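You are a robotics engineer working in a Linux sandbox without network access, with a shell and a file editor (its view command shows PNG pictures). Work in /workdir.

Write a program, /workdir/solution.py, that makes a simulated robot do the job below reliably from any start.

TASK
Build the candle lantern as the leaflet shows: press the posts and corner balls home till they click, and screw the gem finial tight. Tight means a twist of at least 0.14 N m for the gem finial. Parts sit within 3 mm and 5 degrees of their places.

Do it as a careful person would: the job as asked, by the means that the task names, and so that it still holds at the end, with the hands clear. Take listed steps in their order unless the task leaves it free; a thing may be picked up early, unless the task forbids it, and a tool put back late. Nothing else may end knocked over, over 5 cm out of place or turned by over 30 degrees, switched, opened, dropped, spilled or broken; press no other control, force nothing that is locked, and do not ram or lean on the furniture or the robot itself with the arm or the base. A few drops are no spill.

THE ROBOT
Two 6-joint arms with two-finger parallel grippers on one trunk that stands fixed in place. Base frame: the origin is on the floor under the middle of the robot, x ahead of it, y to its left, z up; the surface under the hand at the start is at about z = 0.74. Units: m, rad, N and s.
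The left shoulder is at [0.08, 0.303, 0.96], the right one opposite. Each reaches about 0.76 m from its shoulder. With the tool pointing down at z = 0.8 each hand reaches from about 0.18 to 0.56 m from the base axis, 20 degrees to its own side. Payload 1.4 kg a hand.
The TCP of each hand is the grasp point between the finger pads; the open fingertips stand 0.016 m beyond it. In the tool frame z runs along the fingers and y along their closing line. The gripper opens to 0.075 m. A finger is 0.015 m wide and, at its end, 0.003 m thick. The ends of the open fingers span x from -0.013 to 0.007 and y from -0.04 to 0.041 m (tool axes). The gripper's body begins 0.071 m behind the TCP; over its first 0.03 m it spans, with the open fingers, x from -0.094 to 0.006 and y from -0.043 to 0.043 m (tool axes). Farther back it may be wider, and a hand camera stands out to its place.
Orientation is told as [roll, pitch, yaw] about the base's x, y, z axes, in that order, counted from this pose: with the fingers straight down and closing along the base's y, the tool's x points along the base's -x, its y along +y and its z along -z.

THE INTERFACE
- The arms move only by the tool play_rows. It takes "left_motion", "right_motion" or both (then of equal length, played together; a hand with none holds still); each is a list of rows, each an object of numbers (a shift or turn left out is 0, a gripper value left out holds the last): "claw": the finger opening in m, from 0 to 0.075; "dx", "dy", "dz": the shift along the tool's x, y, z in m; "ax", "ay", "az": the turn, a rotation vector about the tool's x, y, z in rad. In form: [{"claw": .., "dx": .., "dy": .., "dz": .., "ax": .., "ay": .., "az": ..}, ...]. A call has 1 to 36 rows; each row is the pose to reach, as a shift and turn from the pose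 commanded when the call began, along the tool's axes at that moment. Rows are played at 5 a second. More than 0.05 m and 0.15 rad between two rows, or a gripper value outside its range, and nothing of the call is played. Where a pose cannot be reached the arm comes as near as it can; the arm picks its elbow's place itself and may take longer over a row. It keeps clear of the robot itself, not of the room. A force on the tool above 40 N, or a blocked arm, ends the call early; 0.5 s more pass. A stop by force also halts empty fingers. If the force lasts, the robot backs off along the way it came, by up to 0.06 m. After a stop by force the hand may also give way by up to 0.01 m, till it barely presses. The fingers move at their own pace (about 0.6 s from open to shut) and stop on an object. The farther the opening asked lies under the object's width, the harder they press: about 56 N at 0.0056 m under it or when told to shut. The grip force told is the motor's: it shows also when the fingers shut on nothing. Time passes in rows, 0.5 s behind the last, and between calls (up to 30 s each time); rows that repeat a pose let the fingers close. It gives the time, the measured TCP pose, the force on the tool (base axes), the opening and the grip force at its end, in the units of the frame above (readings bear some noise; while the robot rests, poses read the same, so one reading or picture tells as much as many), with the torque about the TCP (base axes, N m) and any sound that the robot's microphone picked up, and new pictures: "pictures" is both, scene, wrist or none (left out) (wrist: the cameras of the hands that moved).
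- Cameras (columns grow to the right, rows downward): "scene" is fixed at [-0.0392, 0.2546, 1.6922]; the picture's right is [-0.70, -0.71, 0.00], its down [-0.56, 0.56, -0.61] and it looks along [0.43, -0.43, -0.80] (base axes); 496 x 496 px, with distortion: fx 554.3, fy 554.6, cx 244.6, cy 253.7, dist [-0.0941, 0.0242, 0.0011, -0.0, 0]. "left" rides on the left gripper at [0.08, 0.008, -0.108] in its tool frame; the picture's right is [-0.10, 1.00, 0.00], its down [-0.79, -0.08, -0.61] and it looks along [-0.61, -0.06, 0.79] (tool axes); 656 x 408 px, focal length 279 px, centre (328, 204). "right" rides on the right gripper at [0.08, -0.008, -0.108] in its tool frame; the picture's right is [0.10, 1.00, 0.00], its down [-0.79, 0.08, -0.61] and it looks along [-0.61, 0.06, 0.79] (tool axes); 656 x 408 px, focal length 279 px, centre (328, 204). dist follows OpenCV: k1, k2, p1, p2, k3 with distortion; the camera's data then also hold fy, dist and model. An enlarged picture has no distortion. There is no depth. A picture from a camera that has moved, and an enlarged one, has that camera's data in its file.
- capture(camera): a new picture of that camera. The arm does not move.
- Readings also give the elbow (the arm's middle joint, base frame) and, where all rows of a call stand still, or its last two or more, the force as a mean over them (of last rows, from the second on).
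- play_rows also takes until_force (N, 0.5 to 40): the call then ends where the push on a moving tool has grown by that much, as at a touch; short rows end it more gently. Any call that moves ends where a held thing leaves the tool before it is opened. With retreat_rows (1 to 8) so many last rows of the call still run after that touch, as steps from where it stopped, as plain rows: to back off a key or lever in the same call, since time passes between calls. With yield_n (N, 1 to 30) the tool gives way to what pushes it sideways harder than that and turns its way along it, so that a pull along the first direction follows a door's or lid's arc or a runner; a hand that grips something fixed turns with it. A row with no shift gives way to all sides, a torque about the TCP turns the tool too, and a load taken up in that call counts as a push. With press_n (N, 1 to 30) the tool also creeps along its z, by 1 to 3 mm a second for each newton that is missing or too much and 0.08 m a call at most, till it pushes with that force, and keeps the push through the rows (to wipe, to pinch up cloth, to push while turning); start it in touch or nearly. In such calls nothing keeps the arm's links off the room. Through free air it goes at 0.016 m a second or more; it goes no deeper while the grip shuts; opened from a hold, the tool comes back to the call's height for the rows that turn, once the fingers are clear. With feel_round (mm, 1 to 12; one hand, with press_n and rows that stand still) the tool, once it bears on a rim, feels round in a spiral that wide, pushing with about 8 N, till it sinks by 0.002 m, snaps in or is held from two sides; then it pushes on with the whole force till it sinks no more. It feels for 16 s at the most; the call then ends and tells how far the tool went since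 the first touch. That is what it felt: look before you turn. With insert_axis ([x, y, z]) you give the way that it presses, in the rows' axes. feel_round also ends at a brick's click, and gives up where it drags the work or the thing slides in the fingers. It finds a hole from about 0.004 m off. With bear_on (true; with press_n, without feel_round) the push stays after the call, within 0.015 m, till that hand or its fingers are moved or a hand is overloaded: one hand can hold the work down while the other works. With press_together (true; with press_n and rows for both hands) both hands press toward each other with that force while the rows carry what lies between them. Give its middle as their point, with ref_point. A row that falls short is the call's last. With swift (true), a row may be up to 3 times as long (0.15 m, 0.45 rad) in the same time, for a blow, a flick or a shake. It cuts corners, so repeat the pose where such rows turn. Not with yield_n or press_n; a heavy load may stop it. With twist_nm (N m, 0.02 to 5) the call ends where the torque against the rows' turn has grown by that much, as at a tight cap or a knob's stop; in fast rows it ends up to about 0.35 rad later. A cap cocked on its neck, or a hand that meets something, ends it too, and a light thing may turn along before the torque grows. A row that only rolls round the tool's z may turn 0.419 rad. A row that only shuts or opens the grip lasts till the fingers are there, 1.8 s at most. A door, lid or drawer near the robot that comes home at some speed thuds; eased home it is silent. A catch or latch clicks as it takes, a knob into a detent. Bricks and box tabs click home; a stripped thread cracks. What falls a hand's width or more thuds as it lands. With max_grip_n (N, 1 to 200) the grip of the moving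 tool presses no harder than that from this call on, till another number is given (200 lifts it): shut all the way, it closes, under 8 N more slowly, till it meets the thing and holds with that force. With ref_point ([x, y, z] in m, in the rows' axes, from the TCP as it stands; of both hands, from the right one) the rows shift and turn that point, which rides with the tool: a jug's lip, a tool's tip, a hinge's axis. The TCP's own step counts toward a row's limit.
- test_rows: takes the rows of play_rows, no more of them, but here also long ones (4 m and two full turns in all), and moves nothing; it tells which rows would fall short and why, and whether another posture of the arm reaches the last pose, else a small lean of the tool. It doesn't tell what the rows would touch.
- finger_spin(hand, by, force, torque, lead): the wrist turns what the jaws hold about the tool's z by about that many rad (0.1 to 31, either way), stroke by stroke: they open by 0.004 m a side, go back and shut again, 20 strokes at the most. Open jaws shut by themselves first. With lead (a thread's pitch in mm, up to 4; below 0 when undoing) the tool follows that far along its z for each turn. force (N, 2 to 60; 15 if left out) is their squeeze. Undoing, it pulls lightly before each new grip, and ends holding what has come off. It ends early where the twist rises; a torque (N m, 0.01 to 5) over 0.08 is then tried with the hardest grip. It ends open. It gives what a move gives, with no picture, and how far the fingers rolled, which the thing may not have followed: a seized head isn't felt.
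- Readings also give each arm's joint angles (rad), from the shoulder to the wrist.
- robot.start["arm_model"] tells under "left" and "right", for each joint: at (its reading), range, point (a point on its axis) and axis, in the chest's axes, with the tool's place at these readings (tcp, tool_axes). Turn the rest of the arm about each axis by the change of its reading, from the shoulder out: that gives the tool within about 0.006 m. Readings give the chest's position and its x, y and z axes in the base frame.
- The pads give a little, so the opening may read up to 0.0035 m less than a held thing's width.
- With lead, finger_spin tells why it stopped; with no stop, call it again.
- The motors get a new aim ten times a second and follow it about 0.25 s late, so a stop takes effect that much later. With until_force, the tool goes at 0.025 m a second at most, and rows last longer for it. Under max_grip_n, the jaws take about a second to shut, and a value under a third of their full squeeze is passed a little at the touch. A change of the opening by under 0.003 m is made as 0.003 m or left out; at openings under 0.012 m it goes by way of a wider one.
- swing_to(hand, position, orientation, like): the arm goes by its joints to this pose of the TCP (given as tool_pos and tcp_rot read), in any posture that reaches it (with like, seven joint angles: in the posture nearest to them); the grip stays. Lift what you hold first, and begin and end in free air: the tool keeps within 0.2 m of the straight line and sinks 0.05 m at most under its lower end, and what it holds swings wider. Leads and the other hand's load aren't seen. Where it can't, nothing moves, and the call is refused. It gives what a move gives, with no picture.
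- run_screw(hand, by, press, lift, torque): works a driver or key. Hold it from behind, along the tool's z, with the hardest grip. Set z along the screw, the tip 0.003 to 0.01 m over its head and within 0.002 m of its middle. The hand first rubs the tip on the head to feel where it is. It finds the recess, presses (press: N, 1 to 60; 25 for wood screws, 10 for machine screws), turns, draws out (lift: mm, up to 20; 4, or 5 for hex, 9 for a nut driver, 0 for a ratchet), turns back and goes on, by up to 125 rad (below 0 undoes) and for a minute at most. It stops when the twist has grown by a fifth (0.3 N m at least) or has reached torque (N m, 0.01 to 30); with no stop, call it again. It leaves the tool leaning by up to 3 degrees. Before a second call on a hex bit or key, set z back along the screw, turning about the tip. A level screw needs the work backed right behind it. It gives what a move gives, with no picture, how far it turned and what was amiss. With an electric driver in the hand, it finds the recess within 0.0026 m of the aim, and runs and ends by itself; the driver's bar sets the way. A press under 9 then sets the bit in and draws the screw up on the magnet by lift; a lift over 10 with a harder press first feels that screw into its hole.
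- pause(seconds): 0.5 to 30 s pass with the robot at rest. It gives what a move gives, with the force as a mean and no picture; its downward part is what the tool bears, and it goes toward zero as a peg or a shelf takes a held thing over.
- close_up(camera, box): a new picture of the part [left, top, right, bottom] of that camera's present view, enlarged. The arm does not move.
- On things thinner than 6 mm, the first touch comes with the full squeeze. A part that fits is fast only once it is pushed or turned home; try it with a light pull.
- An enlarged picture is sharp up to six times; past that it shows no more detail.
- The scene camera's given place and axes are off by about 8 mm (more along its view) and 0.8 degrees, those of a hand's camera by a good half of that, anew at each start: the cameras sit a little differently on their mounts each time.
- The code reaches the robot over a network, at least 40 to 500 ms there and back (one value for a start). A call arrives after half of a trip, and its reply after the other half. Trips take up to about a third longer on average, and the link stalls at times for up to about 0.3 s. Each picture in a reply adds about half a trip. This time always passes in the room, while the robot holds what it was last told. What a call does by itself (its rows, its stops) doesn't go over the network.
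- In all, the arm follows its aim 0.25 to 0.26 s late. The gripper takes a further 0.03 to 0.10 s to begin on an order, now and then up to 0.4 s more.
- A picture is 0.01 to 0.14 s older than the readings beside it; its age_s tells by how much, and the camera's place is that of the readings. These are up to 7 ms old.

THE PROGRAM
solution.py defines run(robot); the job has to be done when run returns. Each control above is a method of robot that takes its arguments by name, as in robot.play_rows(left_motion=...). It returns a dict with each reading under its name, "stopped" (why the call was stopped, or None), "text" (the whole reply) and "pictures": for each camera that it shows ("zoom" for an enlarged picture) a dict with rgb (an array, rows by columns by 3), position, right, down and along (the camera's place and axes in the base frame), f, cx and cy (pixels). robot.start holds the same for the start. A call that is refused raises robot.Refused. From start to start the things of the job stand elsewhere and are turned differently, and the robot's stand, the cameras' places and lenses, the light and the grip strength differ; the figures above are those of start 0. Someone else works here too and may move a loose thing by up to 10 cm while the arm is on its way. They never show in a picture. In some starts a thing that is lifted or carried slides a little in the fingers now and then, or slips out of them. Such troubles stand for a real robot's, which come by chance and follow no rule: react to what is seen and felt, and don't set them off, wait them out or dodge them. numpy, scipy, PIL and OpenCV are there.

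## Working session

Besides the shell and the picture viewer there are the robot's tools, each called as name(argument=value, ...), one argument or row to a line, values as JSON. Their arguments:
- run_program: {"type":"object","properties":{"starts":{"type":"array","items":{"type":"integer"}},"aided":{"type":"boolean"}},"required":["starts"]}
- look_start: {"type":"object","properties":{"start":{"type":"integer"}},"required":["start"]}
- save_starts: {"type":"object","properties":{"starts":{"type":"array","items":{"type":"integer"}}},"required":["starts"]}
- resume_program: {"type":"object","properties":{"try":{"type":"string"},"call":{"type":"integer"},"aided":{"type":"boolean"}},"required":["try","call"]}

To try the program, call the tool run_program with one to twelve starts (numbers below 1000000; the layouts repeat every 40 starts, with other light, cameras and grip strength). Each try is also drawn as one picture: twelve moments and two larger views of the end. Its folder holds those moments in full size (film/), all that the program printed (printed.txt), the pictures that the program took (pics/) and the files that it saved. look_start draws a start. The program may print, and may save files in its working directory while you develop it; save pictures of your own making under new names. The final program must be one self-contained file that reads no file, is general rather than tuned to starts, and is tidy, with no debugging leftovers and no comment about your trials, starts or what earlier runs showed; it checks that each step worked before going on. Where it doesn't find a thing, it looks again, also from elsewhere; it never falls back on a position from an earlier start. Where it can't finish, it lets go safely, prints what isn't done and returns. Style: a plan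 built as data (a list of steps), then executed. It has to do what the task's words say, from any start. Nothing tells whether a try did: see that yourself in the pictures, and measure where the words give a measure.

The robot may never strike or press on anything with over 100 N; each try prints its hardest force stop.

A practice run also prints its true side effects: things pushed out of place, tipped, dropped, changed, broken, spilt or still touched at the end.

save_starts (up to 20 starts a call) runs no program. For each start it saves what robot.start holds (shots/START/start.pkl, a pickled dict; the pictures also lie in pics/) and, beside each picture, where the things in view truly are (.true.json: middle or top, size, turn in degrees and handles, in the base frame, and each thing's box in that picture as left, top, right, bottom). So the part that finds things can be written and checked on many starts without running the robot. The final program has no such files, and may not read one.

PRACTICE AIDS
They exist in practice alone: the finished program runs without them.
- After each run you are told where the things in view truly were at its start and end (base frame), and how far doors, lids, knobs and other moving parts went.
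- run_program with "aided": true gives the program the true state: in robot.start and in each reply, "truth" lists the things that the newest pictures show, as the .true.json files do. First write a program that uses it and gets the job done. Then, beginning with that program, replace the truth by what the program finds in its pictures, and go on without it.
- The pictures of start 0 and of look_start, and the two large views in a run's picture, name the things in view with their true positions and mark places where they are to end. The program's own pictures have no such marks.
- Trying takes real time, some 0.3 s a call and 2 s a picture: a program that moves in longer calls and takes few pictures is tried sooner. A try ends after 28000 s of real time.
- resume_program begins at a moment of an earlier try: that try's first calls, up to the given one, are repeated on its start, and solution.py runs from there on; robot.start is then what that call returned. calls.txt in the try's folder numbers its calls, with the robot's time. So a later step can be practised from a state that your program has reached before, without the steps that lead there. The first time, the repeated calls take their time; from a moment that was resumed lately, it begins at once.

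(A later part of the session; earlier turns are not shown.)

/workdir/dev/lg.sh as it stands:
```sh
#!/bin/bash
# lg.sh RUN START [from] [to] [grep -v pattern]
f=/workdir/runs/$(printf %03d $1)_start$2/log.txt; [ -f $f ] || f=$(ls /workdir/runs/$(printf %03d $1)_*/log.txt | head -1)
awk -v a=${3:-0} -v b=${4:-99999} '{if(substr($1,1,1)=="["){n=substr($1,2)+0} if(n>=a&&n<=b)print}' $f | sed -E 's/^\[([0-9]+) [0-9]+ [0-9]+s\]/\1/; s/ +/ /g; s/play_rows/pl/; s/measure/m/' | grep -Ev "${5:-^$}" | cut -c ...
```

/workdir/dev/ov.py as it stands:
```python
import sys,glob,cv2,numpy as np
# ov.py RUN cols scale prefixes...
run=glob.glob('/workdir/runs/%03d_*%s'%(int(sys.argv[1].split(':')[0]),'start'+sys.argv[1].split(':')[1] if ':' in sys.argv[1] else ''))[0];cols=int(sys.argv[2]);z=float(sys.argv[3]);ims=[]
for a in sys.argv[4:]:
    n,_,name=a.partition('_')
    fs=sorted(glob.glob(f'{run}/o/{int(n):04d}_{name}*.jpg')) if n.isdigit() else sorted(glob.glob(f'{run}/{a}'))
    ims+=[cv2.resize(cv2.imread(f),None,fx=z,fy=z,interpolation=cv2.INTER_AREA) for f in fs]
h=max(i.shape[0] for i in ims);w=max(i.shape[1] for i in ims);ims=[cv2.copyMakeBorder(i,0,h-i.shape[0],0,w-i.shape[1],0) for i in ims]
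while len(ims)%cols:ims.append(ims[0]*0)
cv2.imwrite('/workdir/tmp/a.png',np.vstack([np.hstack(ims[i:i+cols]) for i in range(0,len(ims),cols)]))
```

```bash
cd /workdir; W=150 dev/lg.sh 25 0 596 745 'm [lr] (right|left) |examine|None sup' | cut -c1-130 | head -120
```

```text
597 pl r 3 [ 5.68 6.85 17.48 0.44 -0.13 -1.7 ] F[4. 2. 1.] T[-0.02 0.04 0.07] w15.9 
598 pl r 1 [-1.21 -1.78 -3.12 0.85 -0.13 -0.12] F[ 1. -0. -1.] T[0.03 0.03 0.02] w15.9 
599 pl r 1 [ 0.09 -1.46 -0.05 0.3 0.1 -0.02] F[3. 1. 1.] T[-0.03 0.09 0.06] w15.9 
600 m r pane 3 True sup 0.66 seen 0.66 surp 1 moved [-0.3 -0.8 -0.9 -0.1 0.1 -0.1] z2.1
602 pl r 7 [ 1.64 -0.76 53.2 -0.25 0.38 0.27] F[-6. -3. -0.] T[0.03 0.02 0.06] w15.9 
603 pl r 1 [ 3.16 0.06 2.77 -0.14 0.15 0. ] F[-2. -1. 0.] T[-0.02 0.06 0.01] w15.9 
604 pl r 2 [0. 0. 0. 0. 0. 0.] F[-3. -2. 0.] T[-0.04 -0.03 0.05] w2.0 
605 pl r 6 [-26.52 -0.27 -22.9 -0.31 0.01 0.35] F[-2. -1. -1.] T[ 0.06 0.02 -0.02] w2.0 
606 m r pane 3 True sup 0.63 seen 0.50 surp 0 moved [ 0.3 -0.1 -0. -0.2 -0.1 0.2] z1.7
607 m r pane 3 True sup 0.59 seen 0.45 surp 0 moved [ 0.2 -0.1 -0.3 -0.1 -0.1 0. ] z1.7
607 PLACE costs [ 2.47 1000001.66]
609 pl r 25 [ 133.57 174.76 -298.83 115.39 2.51 103.9 ] F[ 1. 1. -0.] T[0.05 0.02 0.03] w2.0 
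609 LOOKOUTS 584 [4.57 4.7 5.4 5.68]
611 pl l 28 [ 378.8 -653.87 66.74 76.05 -36.69 126.73] F[ 6. -2. 0.] T[0.05 0.07 0.03] w14.5 
612 m r pane 3 True sup 0.60 seen 0.49 surp 0 moved [ 0.7 -1. 0.1 -0.4 -0.3 -0. ] z1.7
615 m r post 4 True sup 0.87 seen 0.23 surp 1 moved [-0.6 1.2 -0.5 0.1 0. 0.1] z4.5
617 m l post 3 True sup 0.67 seen 0.55 surp 5 moved [-6. -0.8 -0.1 0.1 0.8 -0.3] z2.2
618 m l post 4 True sup 0.57 seen 0.21 surp 1 moved [ 0.5 0.3 -0.2 0. 0.1 0.1] z2.7
619 m l pane 3 True sup 0.70 seen 0.91 surp 16 moved [ 2.5 -3.9 -0.5 0.4 0.1 -0.5] z2.5
619 ALIGN [ 5.52 -2.64 21.24 0.41 -0.33 -0.3 ]
620 pl r 4 [14.64 -3.07 6.92 0.38 -0.13 -0.54] F[-0. 0. 0.] T[0.02 0.05 0.03] w2.0 
621 pl r 4 [ 0.58 1.09 -0.72 -0.01 0.04 -0.57] F[ 1. -0. 1.] T[-0.02 0.06 -0.02] w2.0 
622 m r pane 3 True sup 0.59 seen 0.47 surp 0 moved [ 0.2 -0.2 0. -0.1 -0.1 0. ] z1.7
625 m r post 4 True sup 0.81 seen 0.28 surp 0 moved [ 0. 0.2 -0.1 0.1 -0. -0.1] z4.2
627 m l post 3 True sup 0.72 seen 0.51 surp 0 moved [-0.1 0. -0.1 -0. 0. -0. ] z2.2
628 m l post 4 True sup 0.62 seen 0.20 surp 1 moved [ 0. -0. -0.2 0. 0. 0. ] z2.7
629 m l pane 3 True sup 0.68 seen 0.91 surp 1 moved [ 0.1 -0.6 0. 0. 0. 0.1] z2.6
629 ALIGN [ 1.02 -0.64 8.81 -0.06 -0.16 0.12]
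630 pl r 4 [ 2.9 0.15 1.33 0.3 0.09 -0.02] F[1. 0. 1.] T[0.03 0.07 0.03] w2.0 
631 pl r 4 [ 0.5 -0.18 -0.54 -0.28 0.23 0.45] F[1. 0. 1.] T[-0.01 0.02 0.01] w2.0 
632 m r pane 3 True sup 0.67 seen 0.50 surp 10 moved [ 13.8 -25.6 2. -14.3 -7.9 2.2] z1.7
635 m r post 4 True sup 0.60 seen 0.40 surp 3 moved [-0.1 0.7 -0.2 0.1 -0. -0.2] z3.9
637 m l post 3 True sup 0.71 seen 0.51 surp 0 moved [-0.1 0. -0. -0. 0. -0. ] z2.2
638 m l post 4 True sup 0.65 seen 0.20 surp 1 moved [ 0.1 0.1 -0.2 0. -0. 0. ] z2.7
639 m l pane 3 False sup 0.09 seen 0.89 surp -1 moved [ 0. -0. 0. -0. -0. 0.] z2.8
639 ALIGN [ 13.7 -26.1 7.12 -14.76 -7.61 2.32]
639 TROUBLE front lattice pane : the seat for the pane 3 has moved
640 m r pane 3 True sup 0.73 seen 0.46 surp 13 moved [ 28.3 -47.6 5.9 -15.3 -9.3 -0. ] z1.6
640 PLACE costs [ 2.16 1000000.13]
641 pl l 28 [ 206.1 -261.84 -680.62 -75.47 36.81 -126.75] F[-3. -3. -3.] T[ 0.01 -0.09 -0.05] w14.5 
643 pl r 7 [-17.69 0.73 -49.28 1.31 34.92 1.25] F[-1. -1. -1.] T[-0.03 -0.04 -0.06] w2.0 
643 LOOKOUTS 561 [4.65 5.13 5.49 5.59]
645 pl l 26 [ 336.48 -598.66 142.25 70.59 -27.77 88.73] F[ 1. -0. 1.] T[ 0.03 0.03 -0.02] w14.5 
646 m r pane 3 True sup 0.49 seen 0.59 surp 1 moved [-1.7 3.2 -1.5 2.6 1.3 -0.1] z2.0
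647 m r plinth True sup 0.83 seen 0.16 surp 1 moved [ 0.2 -0.2 -0.4 -0. 0. 0. ] z3.1
648 m r post 3 True sup 0.52 seen 0.61 surp 2 moved [ 0.1 -0.4 -0.4 -0. 0. -0. ] z4.5
649 m r post 4 False sup 0.43 seen 0.48 surp -1 moved [ 0. -0. 0. 0. -0. -0.] z4.5
653 m l pane 3 False sup 0.23 seen 0.98 surp -1 moved [ 0. -0. -0. 0. 0. 0.] z2.4
653 ALIGN [-2.42 5.63 15.13 2.51 1.21 -0.06]
654 pl r 3 [ 1.92 0.46 10.44 0.14 -2.83 -0.01] F[4. 1. 2.] T[-0.01 0.04 -0.02] w2.0 
655 pl r 4 [ 1.44 0.38 -0.12 0.07 -0.43 -0.34] F[4. 0. 2.] T[0. 0.06 0.05] w2.0 
656 pl r 4 [-0.74 0.2 0.17 0.28 -0. 0.03] F[-2. -0. -1.] T[ 0.04 -0.01 0. ] w2.0 
657 pl r 4 [ 0.31 -0.36 -0.08 0.12 -0.01 -0.14] F[ 1. -0. 2.] T[-0.01 0.04 -0.01] w2.0 
658 m r pane 3 True sup 0.51 seen 0.48 surp 4 moved [-1. 1.4 1.5 0.8 0.6 -0.3] z2.0
660 m r post 3 True sup 0.54 seen 0.48 surp 1 moved [ 0.3 0.9 0.4 0.1 -0.1 0.1] z4.5
661 m r post 4 False sup 0.39 seen 0.48 surp -1 moved [ 0. 0. 0. -0. 0. 0.] z4.5
663 m l post 3 True sup 0.64 seen 0.12 surp 1 moved [-1.4 -0.1 0.6 0. 0.1 -0.1] z2.3
665 m l pane 3 False sup 0.28 seen 0.89 surp -1 moved [ 0. -0. 0. 0. -0. -0.] z2.5
665 ALIGN [-0.27 1.14 10.64 0.59 0.85 -0.28]
666 pl r 3 [ 2.26 -0.86 4.78 -0.46 -0.87 -0.2 ] F[3. 0. 2.] T[ 0. 0.06 -0.01] w2.0 
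667 pl r 4 [-0.59 0.89 0.25 -0.39 -0.12 0.16] F[1. 1. 0.] T[ 0.02 0.03 -0.04] w2.0 
668 m r pane 3 True sup 0.56 seen 0.48 surp 3 moved [ 0.4 -0.5 -1.6 1. 0.4 0. ] z2.0
669 m r plinth True sup 0.81 seen 0.14 surp 0 moved [-0.1 0.4 -0.2 0. 0. 0.1] z3.2
670 m r post 3 True sup 0.63 seen 0.51 surp 0 moved [ 0. 0. 0.1 0. -0. 0. ] z4.5
671 m r post 4 True sup 0.45 seen 0.50 surp 3 moved [ 1.1 2.2 0.8 0.4 -1. -0.1] z4.5
673 m l post 3 True sup 0.75 seen 0.15 surp 1 moved [-0.7 -0.9 0.2 0. -0. 0. ] z2.3
675 m l pane 3 False sup 0.29 seen 0.72 surp -1 moved [ 0. 0. 0. -0. 0. -0.] z2.5
675 ALIGN [-0.69 -2.36 2.05 0.88 0.61 -0.1 ]
676 pl r 5 [ 3.19 1.24 -4.24 -0.03 -1.04 -0.12] F[4. 2. 2.] T[ 0.07 0.08 -0.06] w2.0 
677 m r pane 3 True sup 0.66 seen 0.52 surp 17 moved [ 4.7 -7.6 -8.4 -8. -4.8 0.5] z2.0
678 m r plinth True sup 0.82 seen 0.14 surp 2 moved [-0.9 -1.3 -0.5 -0.1 0.1 0. ] z3.3
679 m r post 3 True sup 0.54 seen 0.51 surp 0 moved [-0. 0. 0.1 0. -0. -0. ] z4.5
680 m r post 4 True sup 0.45 seen 0.56 surp 6 moved [-0.2 -0.1 -0. -0.2 0.4 0.3] z4.5
682 m l post 3 True sup 0.74 seen 0.17 surp 1 moved [-0.1 -0.5 0.2 0. -0. -0. ] z2.3
684 m l pane 3 False sup 0.25 seen 0.77 surp -1 moved [ 0. 0. 0. 0. -0. -0.] z2.5
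684 ALIGN [ 4.74 -6.03 -2.15 -8.05 -4.87 0.55]
685 pl r 8 [-16.35 0.73 -10.11 0.7 9.38 0.24] F[0. 1. 1.] T[-0.06 0. -0.03] w2.0 
686 pl r 4 [-0.15 -0.12 -0.43 0.36 0.77 0.05] F[2. 0. 2.] T[-0.07 0.02 0.02] w2.0 
687 pl r 4 [ 0.56 -0.99 0. -0.03 -0.03 0.21] F[2. 0. 1.] T[-0.03 0.04 0.01] w2.0 
688 pl r 4 [-0.53 0.21 0.12 -0.46 -0.04 -0.01] F[1. 0. 0.] T[0. 0.04 0. ] w2.0 
689 pl r 3 [ 2.58 0.69 13.7 -0.2 -0.17 -0.12] F[2. 1. 1.] T[-0.04 0.05 0.03] w2.0 
689 DOWN [-0.34 -0.25 89.28 0.03 -0.21 0.14]
690 m r pane 3 True sup 0.68 seen 0.54 surp 2 moved [-0.3 0.5 -0.4 -0.1 0.1 -0. ] z2.1
691 m r plinth True sup 0.79 seen 0.22 surp 0 moved [-0.5 0.1 -0.3 0. 0. 0. ] z2.8
692 m r post 3 True sup 0.55 seen 0.79 surp 0 moved [-0. -0. 0.2 0. -0. 0.1] z4.5
693 m r post 4 True sup 0.66 seen 0.55 surp 10 moved [-1.6 5. 0.7 2.1 0.9 1.7] z4.5
697 m l pane 3 False sup 0.26 seen 0.58 surp -1 moved [ 0. 0. 0. 0. -0. -0.] z2.5
698 pl r 4 [ 6.63 0.15 17.3 -0.27 0.04 -0.57] F[2. 0. 1.] T[-0.03 0.03 0.04] w2.0 
699 pl r 3 [ 1.4 0.59 11.45 -0.01 -0.01 0.03] F[ 4. -1. 6.] T[-0.01 0.08 0.02] w2.0 
700 pl r 13 [-3.49 0.05 -7.04 -0.91 -0.77 0.11] F[-3. -1. -2.] T[-0.01 -0.05 -0.03] w2.0 
700 DOWN [ 4.93 -4.33 67.48 -0.31 -1.49 -0.11]
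701 m r pane 3 True sup 0.68 seen 0.45 surp 1 moved [-0.5 0.9 -0. 0.6 0.4 0. ] z2.1
702 m r plinth True sup 0.77 seen 0.23 surp 12 moved [ 1.2 -4.4 -0. -0.2 -0.1 -0.5] z2.8
703 m r post 3 True sup 0.53 seen 0.75 surp 3 moved [ 0.3 -0.2 -0.1 0.1 0.1 0.1] z4.5
704 m r post 4 True sup 0.54 seen 0.43 surp 3 moved [ 0.1 -0.7 0.1 -2. -0.4 -0.8] z4.5
705 m l plinth True sup 0.86 seen 0.12 surp 2 moved [ 0.8 -0.6 0.5 -0. -0.1 0.3] z2.2
706 m l post 3 True sup 0.76 seen 0.17 surp 2 moved [ 0.6 -1.1 -0.1 0.1 0. -0.2] z2.3
708 m l pane 3 False sup 0.31 seen 0.52 surp -1 moved [-0. -0. 0. -0. -0. -0.] z2.4
709 pl r 4 [ 0.36 0.24 18.41 1.03 -0.08 0.79] F[ 2. 0. 12.] T[ 0.03 0.21 -0.01] w2.0 
710 pl r 13 [ -2.14 -1.41 -16.49 -1.55 -0.36 -0.43] F[-0. -1. -0.] T[ 0.03 -0.01 -0.04] w2.0 
710 DOWN [ 3.33 -0.07 66.79 0.36 -1.87 0.66]
711 m r pane 3 True sup 0.68 seen 0.45 surp 0 moved [-0. 0.2 0.3 0.1 0. 0. ] z2.1
712 m r plinth True sup 0.78 seen 0.19 surp 2 moved [-1.1 0.8 -0.5 0.1 0.1 0.3] z2.7
713 m r post 3 True sup 0.54 seen 0.74 surp 1 moved [-0.1 0.1 0.3 -0. -0.1 0. ] z4.5
714 m r post 4 True sup 0.60 seen 0.44 surp 5 moved [ 0.3 -0.5 0.2 0.3 0.1 -0.1] z4.5
715 m l plinth True sup 0.85 seen 0.12 surp 0 moved [ 0.1 0.1 0. -0. 0. 0. ] z2.2
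716 m l post 3 True sup 0.72 seen 0.19 surp 0 moved [ 0. -0.1 0. 0. 0. -0.1] z2.3
718 m l pane 3 False sup 0.33 seen 0.50 surp -1 moved [ 0. -0. 0. 0. -0. -0.] z2.4
719 pl r 4 [ 3.65 0.58 17.79 1.53 0.38 0.04] F[-4. -3. 8.] T[ 0.07 0.07 -0.01] w2.0 
720 pl r 13 [ -3.52 -1.43 -16.77 -1.81 -0.49 -0.04] F[-0. -1. -0.] T[ 0.03 0. -0.02] w2.0 
720 DOWN [ 4.73 -1.3 66.19 0.43 -2.26 0.2 ]
721 m r pane 3 True sup 0.69 seen 0.47 surp 0 moved [-0.2 0.3 0.2 0.1 0.1 0.1] z2.1
722 m r plinth True sup 0.80 seen 0.18 surp 1 moved [-0.4 -0.3 -0.3 0. 0. -0. ] z2.7
723 m r post 3 True sup 0.58 seen 0.71 surp 1 moved [-0.1 0.2 0.2 -0. -0. 0. ] z4.5
724 m r post 4 True sup 0.61 seen 0.44 surp 1 moved [ 0.1 -0.1 0.1 0. -0. 0. ] z4.5
725 m l plinth True sup 0.87 seen 0.12 surp 0 moved [ 0.1 0.1 0. -0. -0. 0. ] z2.1
726 m l post 3 True sup 0.71 seen 0.20 surp 0 moved [-0. -0. -0. 0. 0. -0.] z2.3
728 m l pane 3 False sup 0.31 seen 0.49 surp -1 moved [0. 0. 0. 0. 0. 0.] z2.4
729 pl r 4 [ 3.78 0.74 17.68 1.78 0.43 0.1 ] F[-0. -3. 12.] T[ 0.03 0.19 -0.01] w2.0 
730 pl r 13 [ -3.71 -1.47 -16.55 -1.96 -0.76 0.19] F[ 4. -0. 2.] T[-0.01 0.1 -0.04] w2.0 
```

```bash
cd /workdir; python dev/ov.py 25:0 3 0.66 622 632 640 629 639 653 668 675 697
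```

```text
(no output)
```

View /workdir/tmp/a.png

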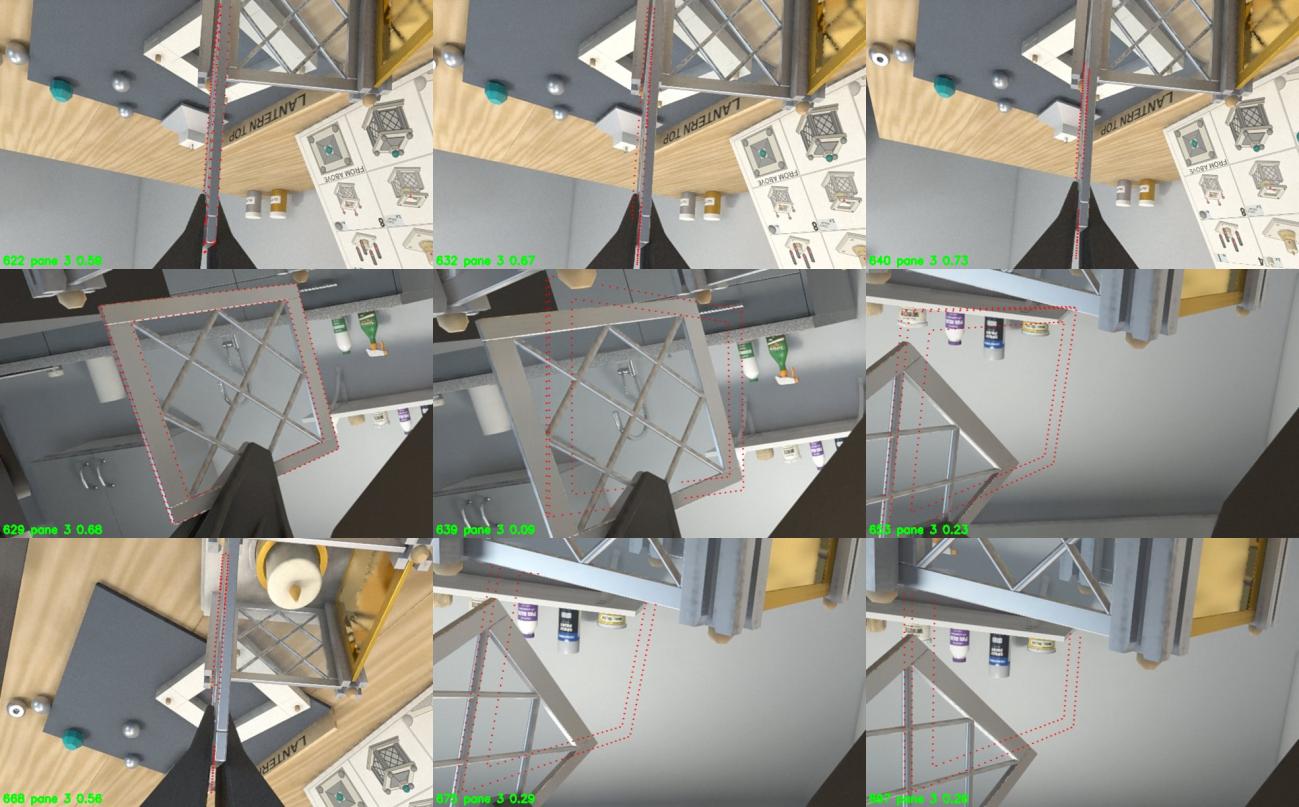

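```bash
cd /workdir; W=130 dev/lg.sh 25 2 893 992 'm [lr] (right|left|post|frame) |examine|None sup|pl [lr] [1-6] ' | head -70
```

```text
893 m l ball 4 True sup 0.69 seen 0.48 surp 0 moved [ 0.3 0.1 -1. -0.1 0.1 -0. ] z4.5
896 m l ball 4 True sup 0.77 seen 0.46 surp 0 moved [-0.2 -0.1 -0.3 -0. 0. -0. ] z4.5
904 m r ball 4 True sup 0.72 seen 0.67 surp 0 moved [ 0.5 -0.1 -0.2 0. 0.4 -0.3] z4.5
905 m l ball 4 True sup 0.72 seen 0.58 surp 2 moved [-0. 0.3 0.1 0.6 -2.5 0.9] z4.5
906 m l ball 4 True sup 0.75 seen 0.58 surp 1 moved [ 0. 0. -0.1 0.5 -1.2 0.5] z4.5
906 PLACE costs [ 4.15 1000001.79 1000001.79]
907 pl r 36 [-123.64 -12.55 -561.3 78.02 157.19 141.67] F[ 1. -0. -0.] T[ 0. -0.04 0.02] w36.4 
909 pl l 32 [ 18.36 -38.4 142.88 23.22 34.26 207.66] F[ 3. -2. 0.] T[0.02 0.07 0.03] w21.3 
910 m l ball 4 True sup 0.83 seen 0.58 surp 1 moved [-0.1 -0. 0. -0.1 0.7 -0.7] z4.5
911 ALIGN [-0.51 0.49 15.64 0.62 0.85 -0.48]
915 m l ball 4 True sup 0.81 seen 0.58 surp 0 moved [-0. -0. -0. 0. 0.4 -0.6] z4.5
916 ALIGN [-0.96 -0.78 9.96 -0.01 0.32 -0.73]
918 m l ball 4 True sup 0.86 seen 0.58 surp 0 moved [ 0.1 0. 0. 0.1 0.1 -0.4] z4.5
919 ALIGN [-1. 0.32 4.3 0.13 0.21 -0.63]
924 m l ball 4 True sup 0.80 seen 0.58 surp 0 moved [-0. -0. -0. 0. 0.2 -0.3] z4.5
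925 ALIGN [-1.23 -0.35 7.83 -0.07 0.26 -0.71]
929 pl l 13 [-3.29 1.07 -2.44 -0.13 -0.02 0.11] F[-5. 3. 1.] T[-0.05 -0.04 -0.01] w21.3 
929 DOWN [-0.92 -1.31 4.48 -0.41 0.1 0.36]
931 pl l 13 [-3.79 0.63 -3.61 -0.48 -0.03 -0.31] F[ 1. -1. 2.] T[0.04 0. 0.01] w21.3 
931 DOWN [-1.01 -1.38 4.75 -0.49 0.26 1.08]
932 pl l 13 [ 0.8 -0.93 0.07 -0.2 0.16 -0.65] F[1. 1. 2.] T[ 0. -0.01 -0.04] w21.3 
932 PUSHED 12 [-1.05 -1.48 4.59 -0.35 0.58 1.67] 
933 pl l 13 [ 1.37 -1.33 0.65 -0.02 0.24 -0.87] F[-0. 1. 1.] T[-0.03 0. -0.06] w21.3 
933 PUSHED 20 [-1.62 -0.98 4.64 -0.35 1.02 2.16] 
934 pl l 13 [ 1.11 -2.02 0.37 -0.02 0.04 -0.83] F[0. 1. 3.] T[ 0.01 -0.02 -0.02] w21.3 
934 PUSHED 28 [-1.39 -0.71 4.59 -0.23 1.52 2.78] 
935 m l ball 4 True sup 0.78 seen 0.58 surp 0 moved [ 0. 0. 0. 0.1 -0.1 0. ] z4.5
936 IN [-0.98 -0.98 4.62 -0.19 1.41 2.74]
937 TROUBLE near left ball : the ball 4 does not go home
938 m l ball 4 True sup 0.84 seen 0.58 surp 0 moved [-0.1 -0. -0. 0.4 0.4 0. ] z4.5
938 PLACE costs [ 3.8 1000001.75 1000001.75]
940 pl l 15 [ -4.39 -2.51 3.8 -53.47 21.06 -47.29] F[ 0. -0. 2.] T[ 0.07 0.01 -0.03] w21.3 
941 m l ball 4 True sup 0.82 seen 0.58 surp 0 moved [ 0. -0. -0.1 0.5 0.2 -0.1] z4.5
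942 ALIGN [ 1.16 -2.74 22.66 0.2 -0.67 -0.61]
944 m l ball 4 True sup 0.83 seen 0.58 surp 0 moved [ 0. -0.1 -0. 0.1 0. -0. ] z4.5
945 ALIGN [-0.56 -0.85 6.9 0.24 0.02 -0.52]
949 m l ball 4 True sup 0.81 seen 0.58 surp 0 moved [ 0. -0.1 -0. 0. 0. -0. ] z4.5
950 ALIGN [-0.53 -0.21 6.8 0.01 0.1 -0.14]
952 pl l 13 [-3.17 0.77 -1.24 -0.14 -0.65 -0.04] F[-1. 3. 2.] T[ 0. 0.02 -0.04] w21.3 
952 DOWN [ 1.46 -2.23 4.36 -0.98 -0.81 0.34]
954 pl l 13 [-1.58 1.38 -3.62 -0.7 -0.5 -0.08] F[-1. 4. 4.] T[-0.06 0.05 -0.01] w21.3 
954 DOWN [ 2.23 -1.97 4.28 -0.94 -1.08 0.53]
955 pl l 13 [ 1.73 -0.21 -0.04 -0.1 0.21 0.09] F[-2. 2. 3.] T[-0.07 0.04 0. ] w21.3 
955 PUSHED 12 [ 3. -1.71 4.23 -1.09 -1.29 0.86] 
956 TROUBLE near left ball : row 10 steps farther than a row can; nothing moved
957 m l ball 4 True sup 0.83 seen 0.58 surp 0 moved [ 0. -0. 0. 0. -0. -0.] z4.5
957 PLACE costs [ 6.79 6.98 1000001.8 ]
960 m l ball 4 True sup 0.83 seen 0.58 surp 0 moved [ 0. -0. -0. 0.2 0.1 0. ] z4.5
961 ALIGN [-1.36 2.03 10.43 1.1 -0.32 0.28]
963 m l ball 4 True sup 0.83 seen 0.58 surp 0 moved [ 0. -0. -0. 0.1 0. 0. ] z4.5
964 ALIGN [ 0.6 -3.25 14.22 -0.39 0.07 -0.23]
966 m l ball 4 True sup 0.83 seen 0.58 surp 0 moved [ 0. -0. -0. -0. -0. -0.] z4.5
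967 ALIGN [-0.39 -0.49 6.2 -0.42 0.1 -0.23]
969 pl l 13 [-3.17 0.1 -1.73 0.16 -0.66 -0.03] F[-1. 2. 1.] T[-0.05 0.02 0.09] w21.3 
969 DOWN [ 0.97 -2.24 4.45 -1.28 -0.66 0.01]
971 pl l 13 [-2.12 0.93 -3.42 -0.41 -1.02 -0.14] F[-1. 0. 3.] T[ 0.04 0.07 -0.02] w21.3 
971 DOWN [ 1.35 -2.72 4.61 -1.51 -1.09 0.27]
972 pl l 13 [ 1.64 -0.39 -0.15 -0.16 0.16 0.06] F[-1. 1. 1.] T[0. 0.06 0.05] w21.3 
972 PUSHED 12 [ 2.05 -2.27 4.34 -1.62 -1.14 0.61] 
973 TROUBLE near left ball : row 10 steps farther than a row can; nothing moved
974 m l ball 4 True sup 0.81 seen 0.58 surp 0 moved [ 0. 0. -0. -0. -0. -0.] z4.5
974 PLACE costs [ 7.02 9.75 1000001.81]
976 pl l 16 [-21.27 15.37 -13.99 54.58 -21.06 47.08] F[ 0. -1. 2.] T[0.06 0.01 0.02] w21.3 
977 m l ball 4 True sup 0.83 seen 0.58 surp 0 moved [ 0. 0. 0. -0.2 0.3 -0.1] z4.5
978 ALIGN [-3.99 2.69 17.12 0.67 -0.1 -0.13]
980 m l ball 4 True sup 0.82 seen 0.58 surp 0 moved [ 0.1 0.1 -0. 0. -0. -0. ] z4.5
981 ALIGN [-0.4 0.31 4.82 -0.02 0.4 -0.08]
983 pl l 13 [-3.83 0.6 -1.33 0.03 -0.49 0.05] F[-3. 2. 2.] T[ 0.06 -0.02 0.03] w21.3 
983 DOWN [-0.02 -2. 4.43 -1.08 0.36 0.07]
985 pl l 13 [-3.87 0.42 -2.88 -0.42 -0.76 -0.01] F[-1. 3. 0.] T[ 0.01 0.05 -0.04] w21.3 
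```

```bash
cd /workdir; W=130 dev/lg.sh 25 2 800 906 'm [lr] (right|left|post|frame) |examine|None sup|pl [lr] ' | tail -32; ls runs/025_start2/o | grep ball4 | tr '\n' ' ' | cut -c1-400
```

```text
843 m r ball 3 True sup 0.85 seen 0.71 surp 2 moved [-0. 0. 0. -6.7 -0.8 -0.2] z4.5
845 m l ball 3 True sup 0.70 seen 0.71 surp 12 moved [-0.3 -2.9 -2.4 9.2 -2.2 -0.6] z4.5
845 INSPECT [-0.04 0.03 -1. ]
846 m r ball 3 True sup 0.83 seen 0.68 surp 0 moved [ 0. 0. 0. -0.1 0.1 -0.2] z4.5
846 PLACE costs [1.27 1.27 1.4 ]
850 m r ball 3 True sup 0.87 seen 0.68 surp 0 moved [-0.1 0.1 -0.2 -0.3 -0.2 0.1] z4.5
851 ALIGN [-2.41 4.82 19.06 0.41 -0.44 0.7 ]
856 m r ball 3 True sup 0.84 seen 0.68 surp 0 moved [-0.1 0.1 -0.2 -0.4 -0.3 0.1] z4.5
857 ALIGN [-1.25 -0.6 5.08 -0.86 -0.04 0.26]
861 m r ball 3 True sup 0.86 seen 0.68 surp 0 moved [-0. 0. -0.1 -0.5 -0.3 0. ] z4.5
862 ALIGN [-0.24 -0.09 7.77 -0.51 -0.34 -0.16]
864 DOWN [ 0.42 -1.32 1.48 -0.2 -0.71 -0.67]
865 PUSHED 12 [ 0.04 -1.2 1.39 -0.17 -0.76 -0.79] 
866 PUSHED 20 [ 0.18 -1.49 -0.38 -0.24 -0.87 -0.85] snap
867 m r ball 3 True sup 0.77 seen 0.58 surp 0 moved [-0. -0. 0. -0. -0. 0.] z4.5
868 IN [ 0.03 -0.25 0.02 -0.32 -0.94 -0.52]
872 m r ball 3 True sup 0.80 seen 0.93 surp 1 moved [-0.2 0.5 -0.1 -0. 0. 0.1] z4.5
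872 SEATED [np.True_] [-0.08 0.27 0.09 0. 0. 0. ]
872 CHECKPOINT near left ball
873 FETCH ball 4 right cost 11.9 tilt 7 [ -1.13 4.2 -10.83]
876 m r ball 4 True sup 0.76 seen 0.94 surp 20 moved [-1.3 -0.7 0.2 -0.4 -2.2 2.4] z4.5
879 m r ball 4 True sup 0.74 seen 0.94 surp 2 moved [-0.1 -0.1 -0.1 -0.1 -0.5 0.9] z4.5
886 m r ball 4 True sup 0.70 seen 0.78 surp 0 moved [-0.3 -0.3 0.3 -0.8 -2.3 -1. ] z4.5
887 m r ball 4 True sup 0.71 seen 0.78 surp 0 moved [-0. -0.1 -0. -0. -0. -0.2] z4.5
887 PLACE costs [1000020.08 1000020.08 1000020.08]
891 m r ball 4 True sup 0.68 seen 0.78 surp 0 moved [ 0.3 -0.2 0. 0.1 -0.2 -0.2] z4.5
893 m l ball 4 True sup 0.69 seen 0.48 surp 0 moved [ 0.3 0.1 -1. -0.1 0.1 -0. ] z4.5
896 m l ball 4 True sup 0.77 seen 0.46 surp 0 moved [-0.2 -0.1 -0.3 -0. 0. -0. ] z4.5
904 m r ball 4 True sup 0.72 seen 0.67 surp 0 moved [ 0.5 -0.1 -0.2 0. 0.4 -0.3] z4.5
905 m l ball 4 True sup 0.72 seen 0.58 surp 2 moved [-0. 0.3 0.1 0.6 -2.5 0.9] z4.5
906 m l ball 4 True sup 0.75 seen 0.58 surp 1 moved [ 0. 0. -0.1 0.5 -1.2 0.5] z4.5
906 PLACE costs [ 4.15 1000001.79 1000001.79]
0050_ball4.jpg 0876_ball4.jpg 0879_ball4.jpg 0886_ball4.jpg 0887_ball4.jpg 0891_ball4.jpg 0893_ball4.jpg 0896_ball4.jpg 0904_ball4.jpg 0905_ball4.jpg 0906_ball4.jpg 0910_ball4.jpg 0915_ball4.jpg 0918_ball4.jpg 0924_ball4.jpg 0935_ball4.jpg 0938_ball4.jpg 0941_ball4.jpg 0944_ball4.jpg 0949_ball4.jpg 0957_ball4.jpg 0960_ball4.jpg 0963_ball4.jpg 0966_ball4.jpg 0974_ball4.jpg 0977_ball4.jpg 0980_ball4
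```

```bash
cd /workdir; python dev/ov.py 25:2 3 0.66 879_b 887_b 896_b 904_b 906_b 924_b 924_f 935_b 936_f
```

```text
(no output)
```

View /workdir/tmp/a.png

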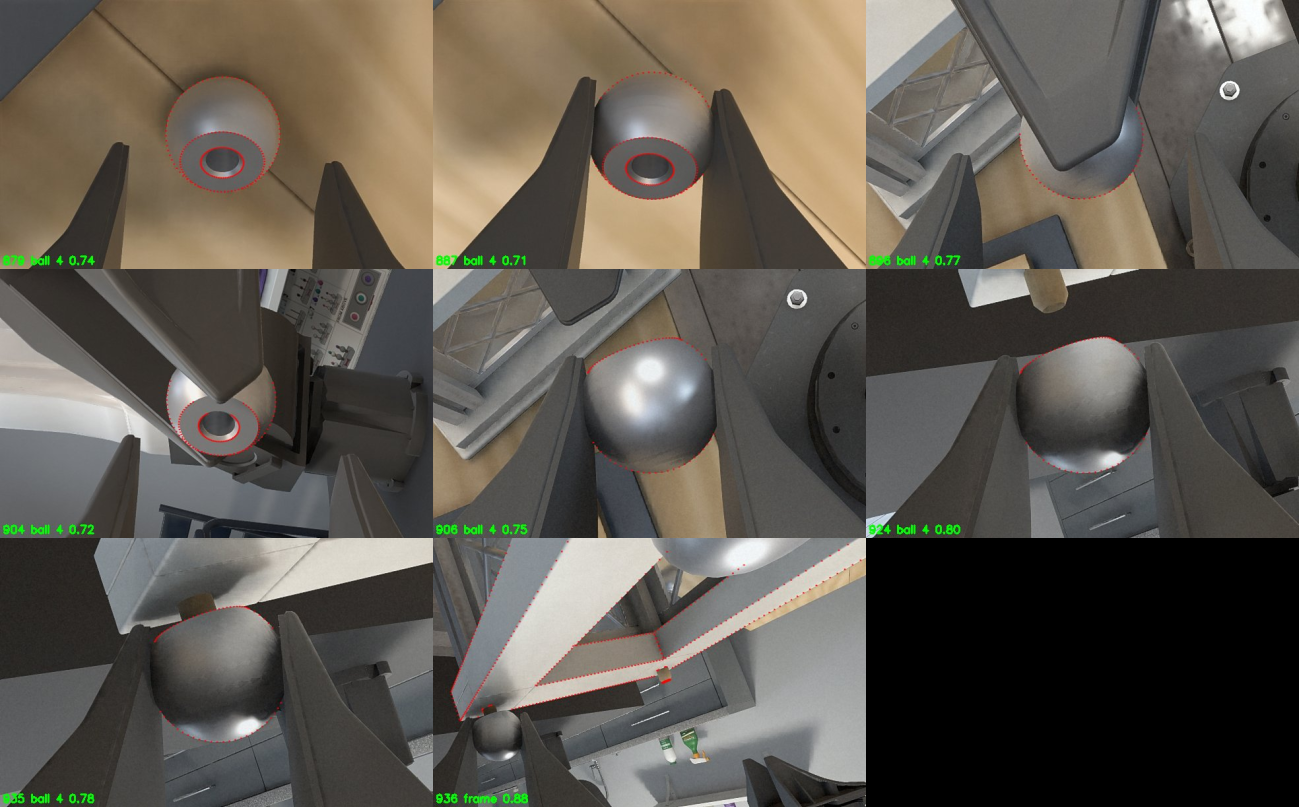

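```bash
cd /workdir; for s in 4 6 19; do echo == $s; n=$(grep "CHECKPOINT far left ball" runs/025_start$s/log.txt | sed -E 's/^\[([0-9]+).*/\1/'); W=100 dev/lg.sh 25 $s $n 9999 ' m [lr] |examine| pl [lr] |ALIGN|PUSHED (12|20)|DOWN|test_rows|^ |SEATED' | awk '!s[substr($0,5)]++' | head -48; done
```

```text
== 4
775 CHECKPOINT far left ball
776 FETCH ball 1 right cost 2.0 tilt 1 [ 1.13 4.2 10.83]
787 PLACE costs [ 2.4 2.43 1000000.35]
793 INSPECT [ 0.08 0.01 -1. ]
794 PLACE costs [1.81 1.94 1.95]
814 IN [-0.7 0.42 -0.12 0.44 0.18 0.07]
818 CHECKPOINT far right ball
819 FETCH ball 2 right cost 2.1 tilt 16 [ 1. 1.73 11.5 ]
831 PLACE costs [1.39 1.99 2.33]
836 TROUBLE far right ball : the hole of the ball 2 does not show
837 PLACE costs [ 4. 4.07 1000000.87]
843 INSPECT [ 0.35 0.02 -0.94]
844 PLACE costs [2.1 2.13 2.16]
860 IN [-0.17 0.46 -0.43 0.97 -0.12 0.02]
864 CHECKPOINT near left ball
865 FETCH ball 3 right cost 2.9 tilt 11 [-0.38 -0.22 11.66]
875 TROUBLE near left ball : the fingers do not get round the ball 3
876 FETCH ball 3 right cost 3.3 tilt 7 [-4.2 1.13 10.83]
889 PLACE costs [ 2.31 2.32 1000000.28]
894 INSPECT [-0.18 0.02 -0.98]
895 PLACE costs [2.11 2.12 2.77]
908 PUSHED 28 [ 0.28 -0.1 1.3 0.29 0.05 -0.44] 
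910 IN [ 0.17 -0.29 1.84 0.15 0.3 -0.59]
911 TROUBLE near left ball : the ball 3 does not go home
912 PLACE costs [3.9 5.03 5.07]
917 INSPECT [-0.19 0.03 -0.98]
918 PLACE costs [3.97 5.04 5.08]
930 PUSHED 28 [ 0.42 -0.11 1.38 -0.14 -0.33 -1.13] 
932 IN [ 0.15 -0.01 1.76 -0.4 -0.15 -0.99]
934 PLACE costs [ 6.21 1000000.19 1000000.19]
940 PLACE costs [ 6.19 1000000.09 1000000.09]
959 PUSHED 28 [-0.27 0.85 1.04 -0.25 -0.66 0.06] 
961 IN [-0.12 0.25 1.77 -0.53 -0.29 0.21]
963 PLACE costs [1000000.65 1000000.66 1000000.66]
981 PLACE costs [1000014.78 1000014.78 1000014.78]
999 PLACE costs [1.01 1.01 1.03]
1016 IN [ 0.11 0.25 0.56 1.45 -0.35 -0.42]
1020 CHECKPOINT near right ball
1020 TROUBLE near right ball : no hand can take the ball 4
1020 plinth room [ 389.2 -235.1 751.8] yaw -10 tilt 0
1020 rack room [438.5 45.9 757.7] yaw -0 tilt 0
1020 tray room [ 481. -467.7 756.4] yaw 2 tilt 0
1020 frame plinth [ 389.2 -235.4 870.5] yaw 80 tilt 0
1020 roof room [ 533.2 -548.8 774. ] yaw 3 tilt 0
1020 cup plinth [ 389.5 -234.9 771.2] yaw 20 tilt 0
1020 candle cup [ 388.7 -234.5 796.8] yaw 125 tilt 1
1020 finial room [ 456.4 -528.7 758.8] yaw 2 tilt 0
1020 ball 1 frame [ 346.4 -173.8 883.4] yaw 170 tilt 0
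== 6
764 CHECKPOINT far left ball
765 FETCH ball 4 right cost 2.0 tilt 0 [-2. 0. 11.5]
776 PLACE costs [2.33 2.59 2.6 ]
781 INSPECT [ 0.37 -0.16 -0.92]
782 PLACE costs [2.45 2.47 2.5 ]
800 PUSHED 28 [ 0.17 -0.63 2.19 -1.92 -0.54 0.6 ] 
802 IN [-0.06 0.29 2.21 -1.84 -0.31 0.85]
803 TROUBLE far left ball : the ball 4 does not go home
804 PLACE costs [3.72 4.83 5.41]
809 INSPECT [ 0.31 -0.22 -0.93]
810 PLACE costs [3.62 4.72 5.32]
825 PUSHED 28 [-0.45 -1.64 2.98 -2.3 0.15 0.98] 
827 IN [-0.5 -0.35 2.92 -2.07 0.21 1.15]
829 PLACE costs [ 6.57 7.07 1000000.36]
834 INSPECT [ 0.34 -0.16 -0.93]
835 PLACE costs [6.52 6.55 7.07]
850 PUSHED 28 [ 0.97 -1.62 2.02 -1.1 -0.01 1.67] 
852 IN [ 0.28 -0.12 1.95 -0.89 0.19 1.84]
854 PLACE costs [1.38 2.12 2.16]
859 INSPECT [ 0.37 -0.17 -0.91]
860 PLACE costs [ 7.76 9.45 1000000.42]
872 PUSHED 28 [ 0.62 -0.86 1.76 -0.78 1.15 0.56] 
874 IN [ 0.19 -0.07 2.07 -0.67 1.37 0.69]
876 PLACE costs [ 8.78 10.71 11.81]
881 INSPECT [ 0.29 -0.21 -0.93]
882 PLACE costs [10.49 10.58 11.58]
899 PUSHED 28 [-0.94 -1.7 3.06 -1.18 -1.85 -0.19] 
901 IN [-0.56 -0.35 2.92 -0.96 -1.83 -0.17]
903 PLACE costs [11.77 13.45 13.93]
908 INSPECT [ 0.29 -0.18 -0.94]
909 PLACE costs [ 4.18 11.78 13.41]
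924 PUSHED 28 [-0.34 -0.09 1.64 0.46 0.58 1.16] 
926 IN [ 0.28 -0.07 1.73 0.64 0.6 0.88]
928 PLACE costs [ 7.1 11.75 13.54]
933 INSPECT [ 0.3 -0.19 -0.94]
934 PLACE costs [ 7.31 11.77 13.58]
955 PUSHED 28 [-0.99 0.28 1.71 0.24 0.18 2.11] 
957 IN [-0.22 0.29 1.84 0.39 0.15 1.98]
959 PLACE costs [10.24 11.74 13.71]
964 INSPECT [ 0.38 -0.17 -0.91]
965 PLACE costs [11.97 13.75 14.12]
981 PUSHED 28 [ 0.41 -1.77 2.36 -1.05 -1.33 1.2 ] 
983 IN [-0.23 0.31 2.09 -0.87 -1.01 1.45]
985 PLACE costs [14.92 14.98 16.48]
1003 PLACE costs [1000018.17 1000018.17 1000018.17]
1022 PLACE costs [2.18 2.26 2.48]
1035 IN [ 0.32 0.55 0.38 -0.06 -0.74 0.53]
1039 CHECKPOINT far right ball
== 19
706 CHECKPOINT far left ball
707 FETCH ball 1 right cost 1.8 tilt 3 [ 2.17 3.76 10.83]
718 PLACE costs [2.38 2.38 2.7 ]
743 PUSHED 28 [-0.79 -0.9 1.97 -1.98 0.47 0.63] 
745 IN [-0.9 -1.05 2.03 -2.08 0.67 0.69]
746 TROUBLE far left ball : the ball 1 does not go home
747 PLACE costs [1.88 1.97 2.3 ]
752 INSPECT [-0.1 -0. -1. ]
753 PLACE costs [3.04 3.07 3.08]
780 IN [ 0.4 -1.18 0.39 -0.29 -0.34 -0.23]
784 CHECKPOINT far right ball
785 FETCH ball 2 right cost 1.8 tilt 5 [ 2.17 3.76 10.83]
799 PLACE costs [2.29 2.32 2.4 ]
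804 INSPECT [ 0.06 0.01 -1. ]
805 PLACE costs [1.86 1.88 1.88]
822 IN [ 0.33 -0.29 -0.35 -0.21 0.22 0.18]
826 CHECKPOINT near left ball
827 FETCH ball 4 right cost 1.9 tilt 4 [ 0. 2. 11.5]
839 PLACE costs [1000013.37 1000013.37 1000013.37]
839 TROUBLE near left ball : the hands cannot meet at the ball 4
849 PLACE costs [1000013.36 1000013.36 1000013.36]
850 PLACE costs [1000013.36 1000013.36 1000013.37]
850 plinth room [ 394.6 -185.5 752.5] yaw 2 tilt 0
850 rack room [382.8 34.1 757.6] yaw -1 tilt 0
850 tray room [ 389. -486.9 756. ] yaw 5 tilt 0
850 frame plinth [ 394.3 -185.4 871. ] yaw -178 tilt 0
850 roof room [ 471.1 -564.7 773.1] yaw 5 tilt 0
850 cup plinth [ 393.7 -185.6 771.6] yaw 32 tilt 0
850 candle cup [ 393.5 -186. 797.6] yaw 47 tilt 1
850 finial room [ 293.5 -444.3 759.3] yaw 6 tilt 0
850 ball 1 frame [ 342.8 -239.8 884. ] yaw -133 tilt 0
850 ball 2 frame [ 339.8 -134.2 884.1] yaw 47 tilt 0
850 ball 3 room [ 242.1 -514.4 754.9] yaw 0 tilt 2
850 ball 4 right [ 204. -579.2 782.2] yaw -11 tilt 139
850 post 1 plinth [ 343. -136.9 808.2] yaw 92 tilt 0
850 post 2 plinth [ 446. -234.1 808.6] yaw -88 tilt 0
850 post 3 plinth [ 443.2 -133.9 808.3] yaw -89 tilt 0
850 post 4 plinth [ 346.1 -237. 808.2] yaw 2 tilt 0
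850 mirror plinth [ 444.8 -183.2 808.9] yaw 91 tilt 0
850 pane 1 plinth [ 392.8 -136. 809. ] yaw 2 tilt 1
850 pane 2 plinth [ 395.9 -235.8 808.8] yaw 2 tilt 0
850 pane 3 plinth [ 345.4 -187.8 808.2] yaw 92 tilt 1
```

```bash
cd /workdir; python - <<'E'
import subprocess,cv2,numpy as np,glob
ims=[]
for s,ns in((4,(894,909,931,960,1015,813)),(6,(801,873,925)),(19,(744,779,838))):
    for n in ns:
        f=sorted(glob.glob(f'/workdir/runs/025_start{s}/o/{n:04d}_ball*.jpg'))
        if f:ims.append(cv2.resize(cv2.imread(f[0]),None,fx=.5,fy=.5,interpolation=cv2.INTER_AREA))
        else:print('no',s,n)
while len(ims)%4:ims.append(ims[0]*0)
cv2.imwrite('tmp/a.png',np.vstack([np.hstack(ims[i:i+4]) for i in range(0,len(ims),4)]))
E
```

```text
(no output)
```

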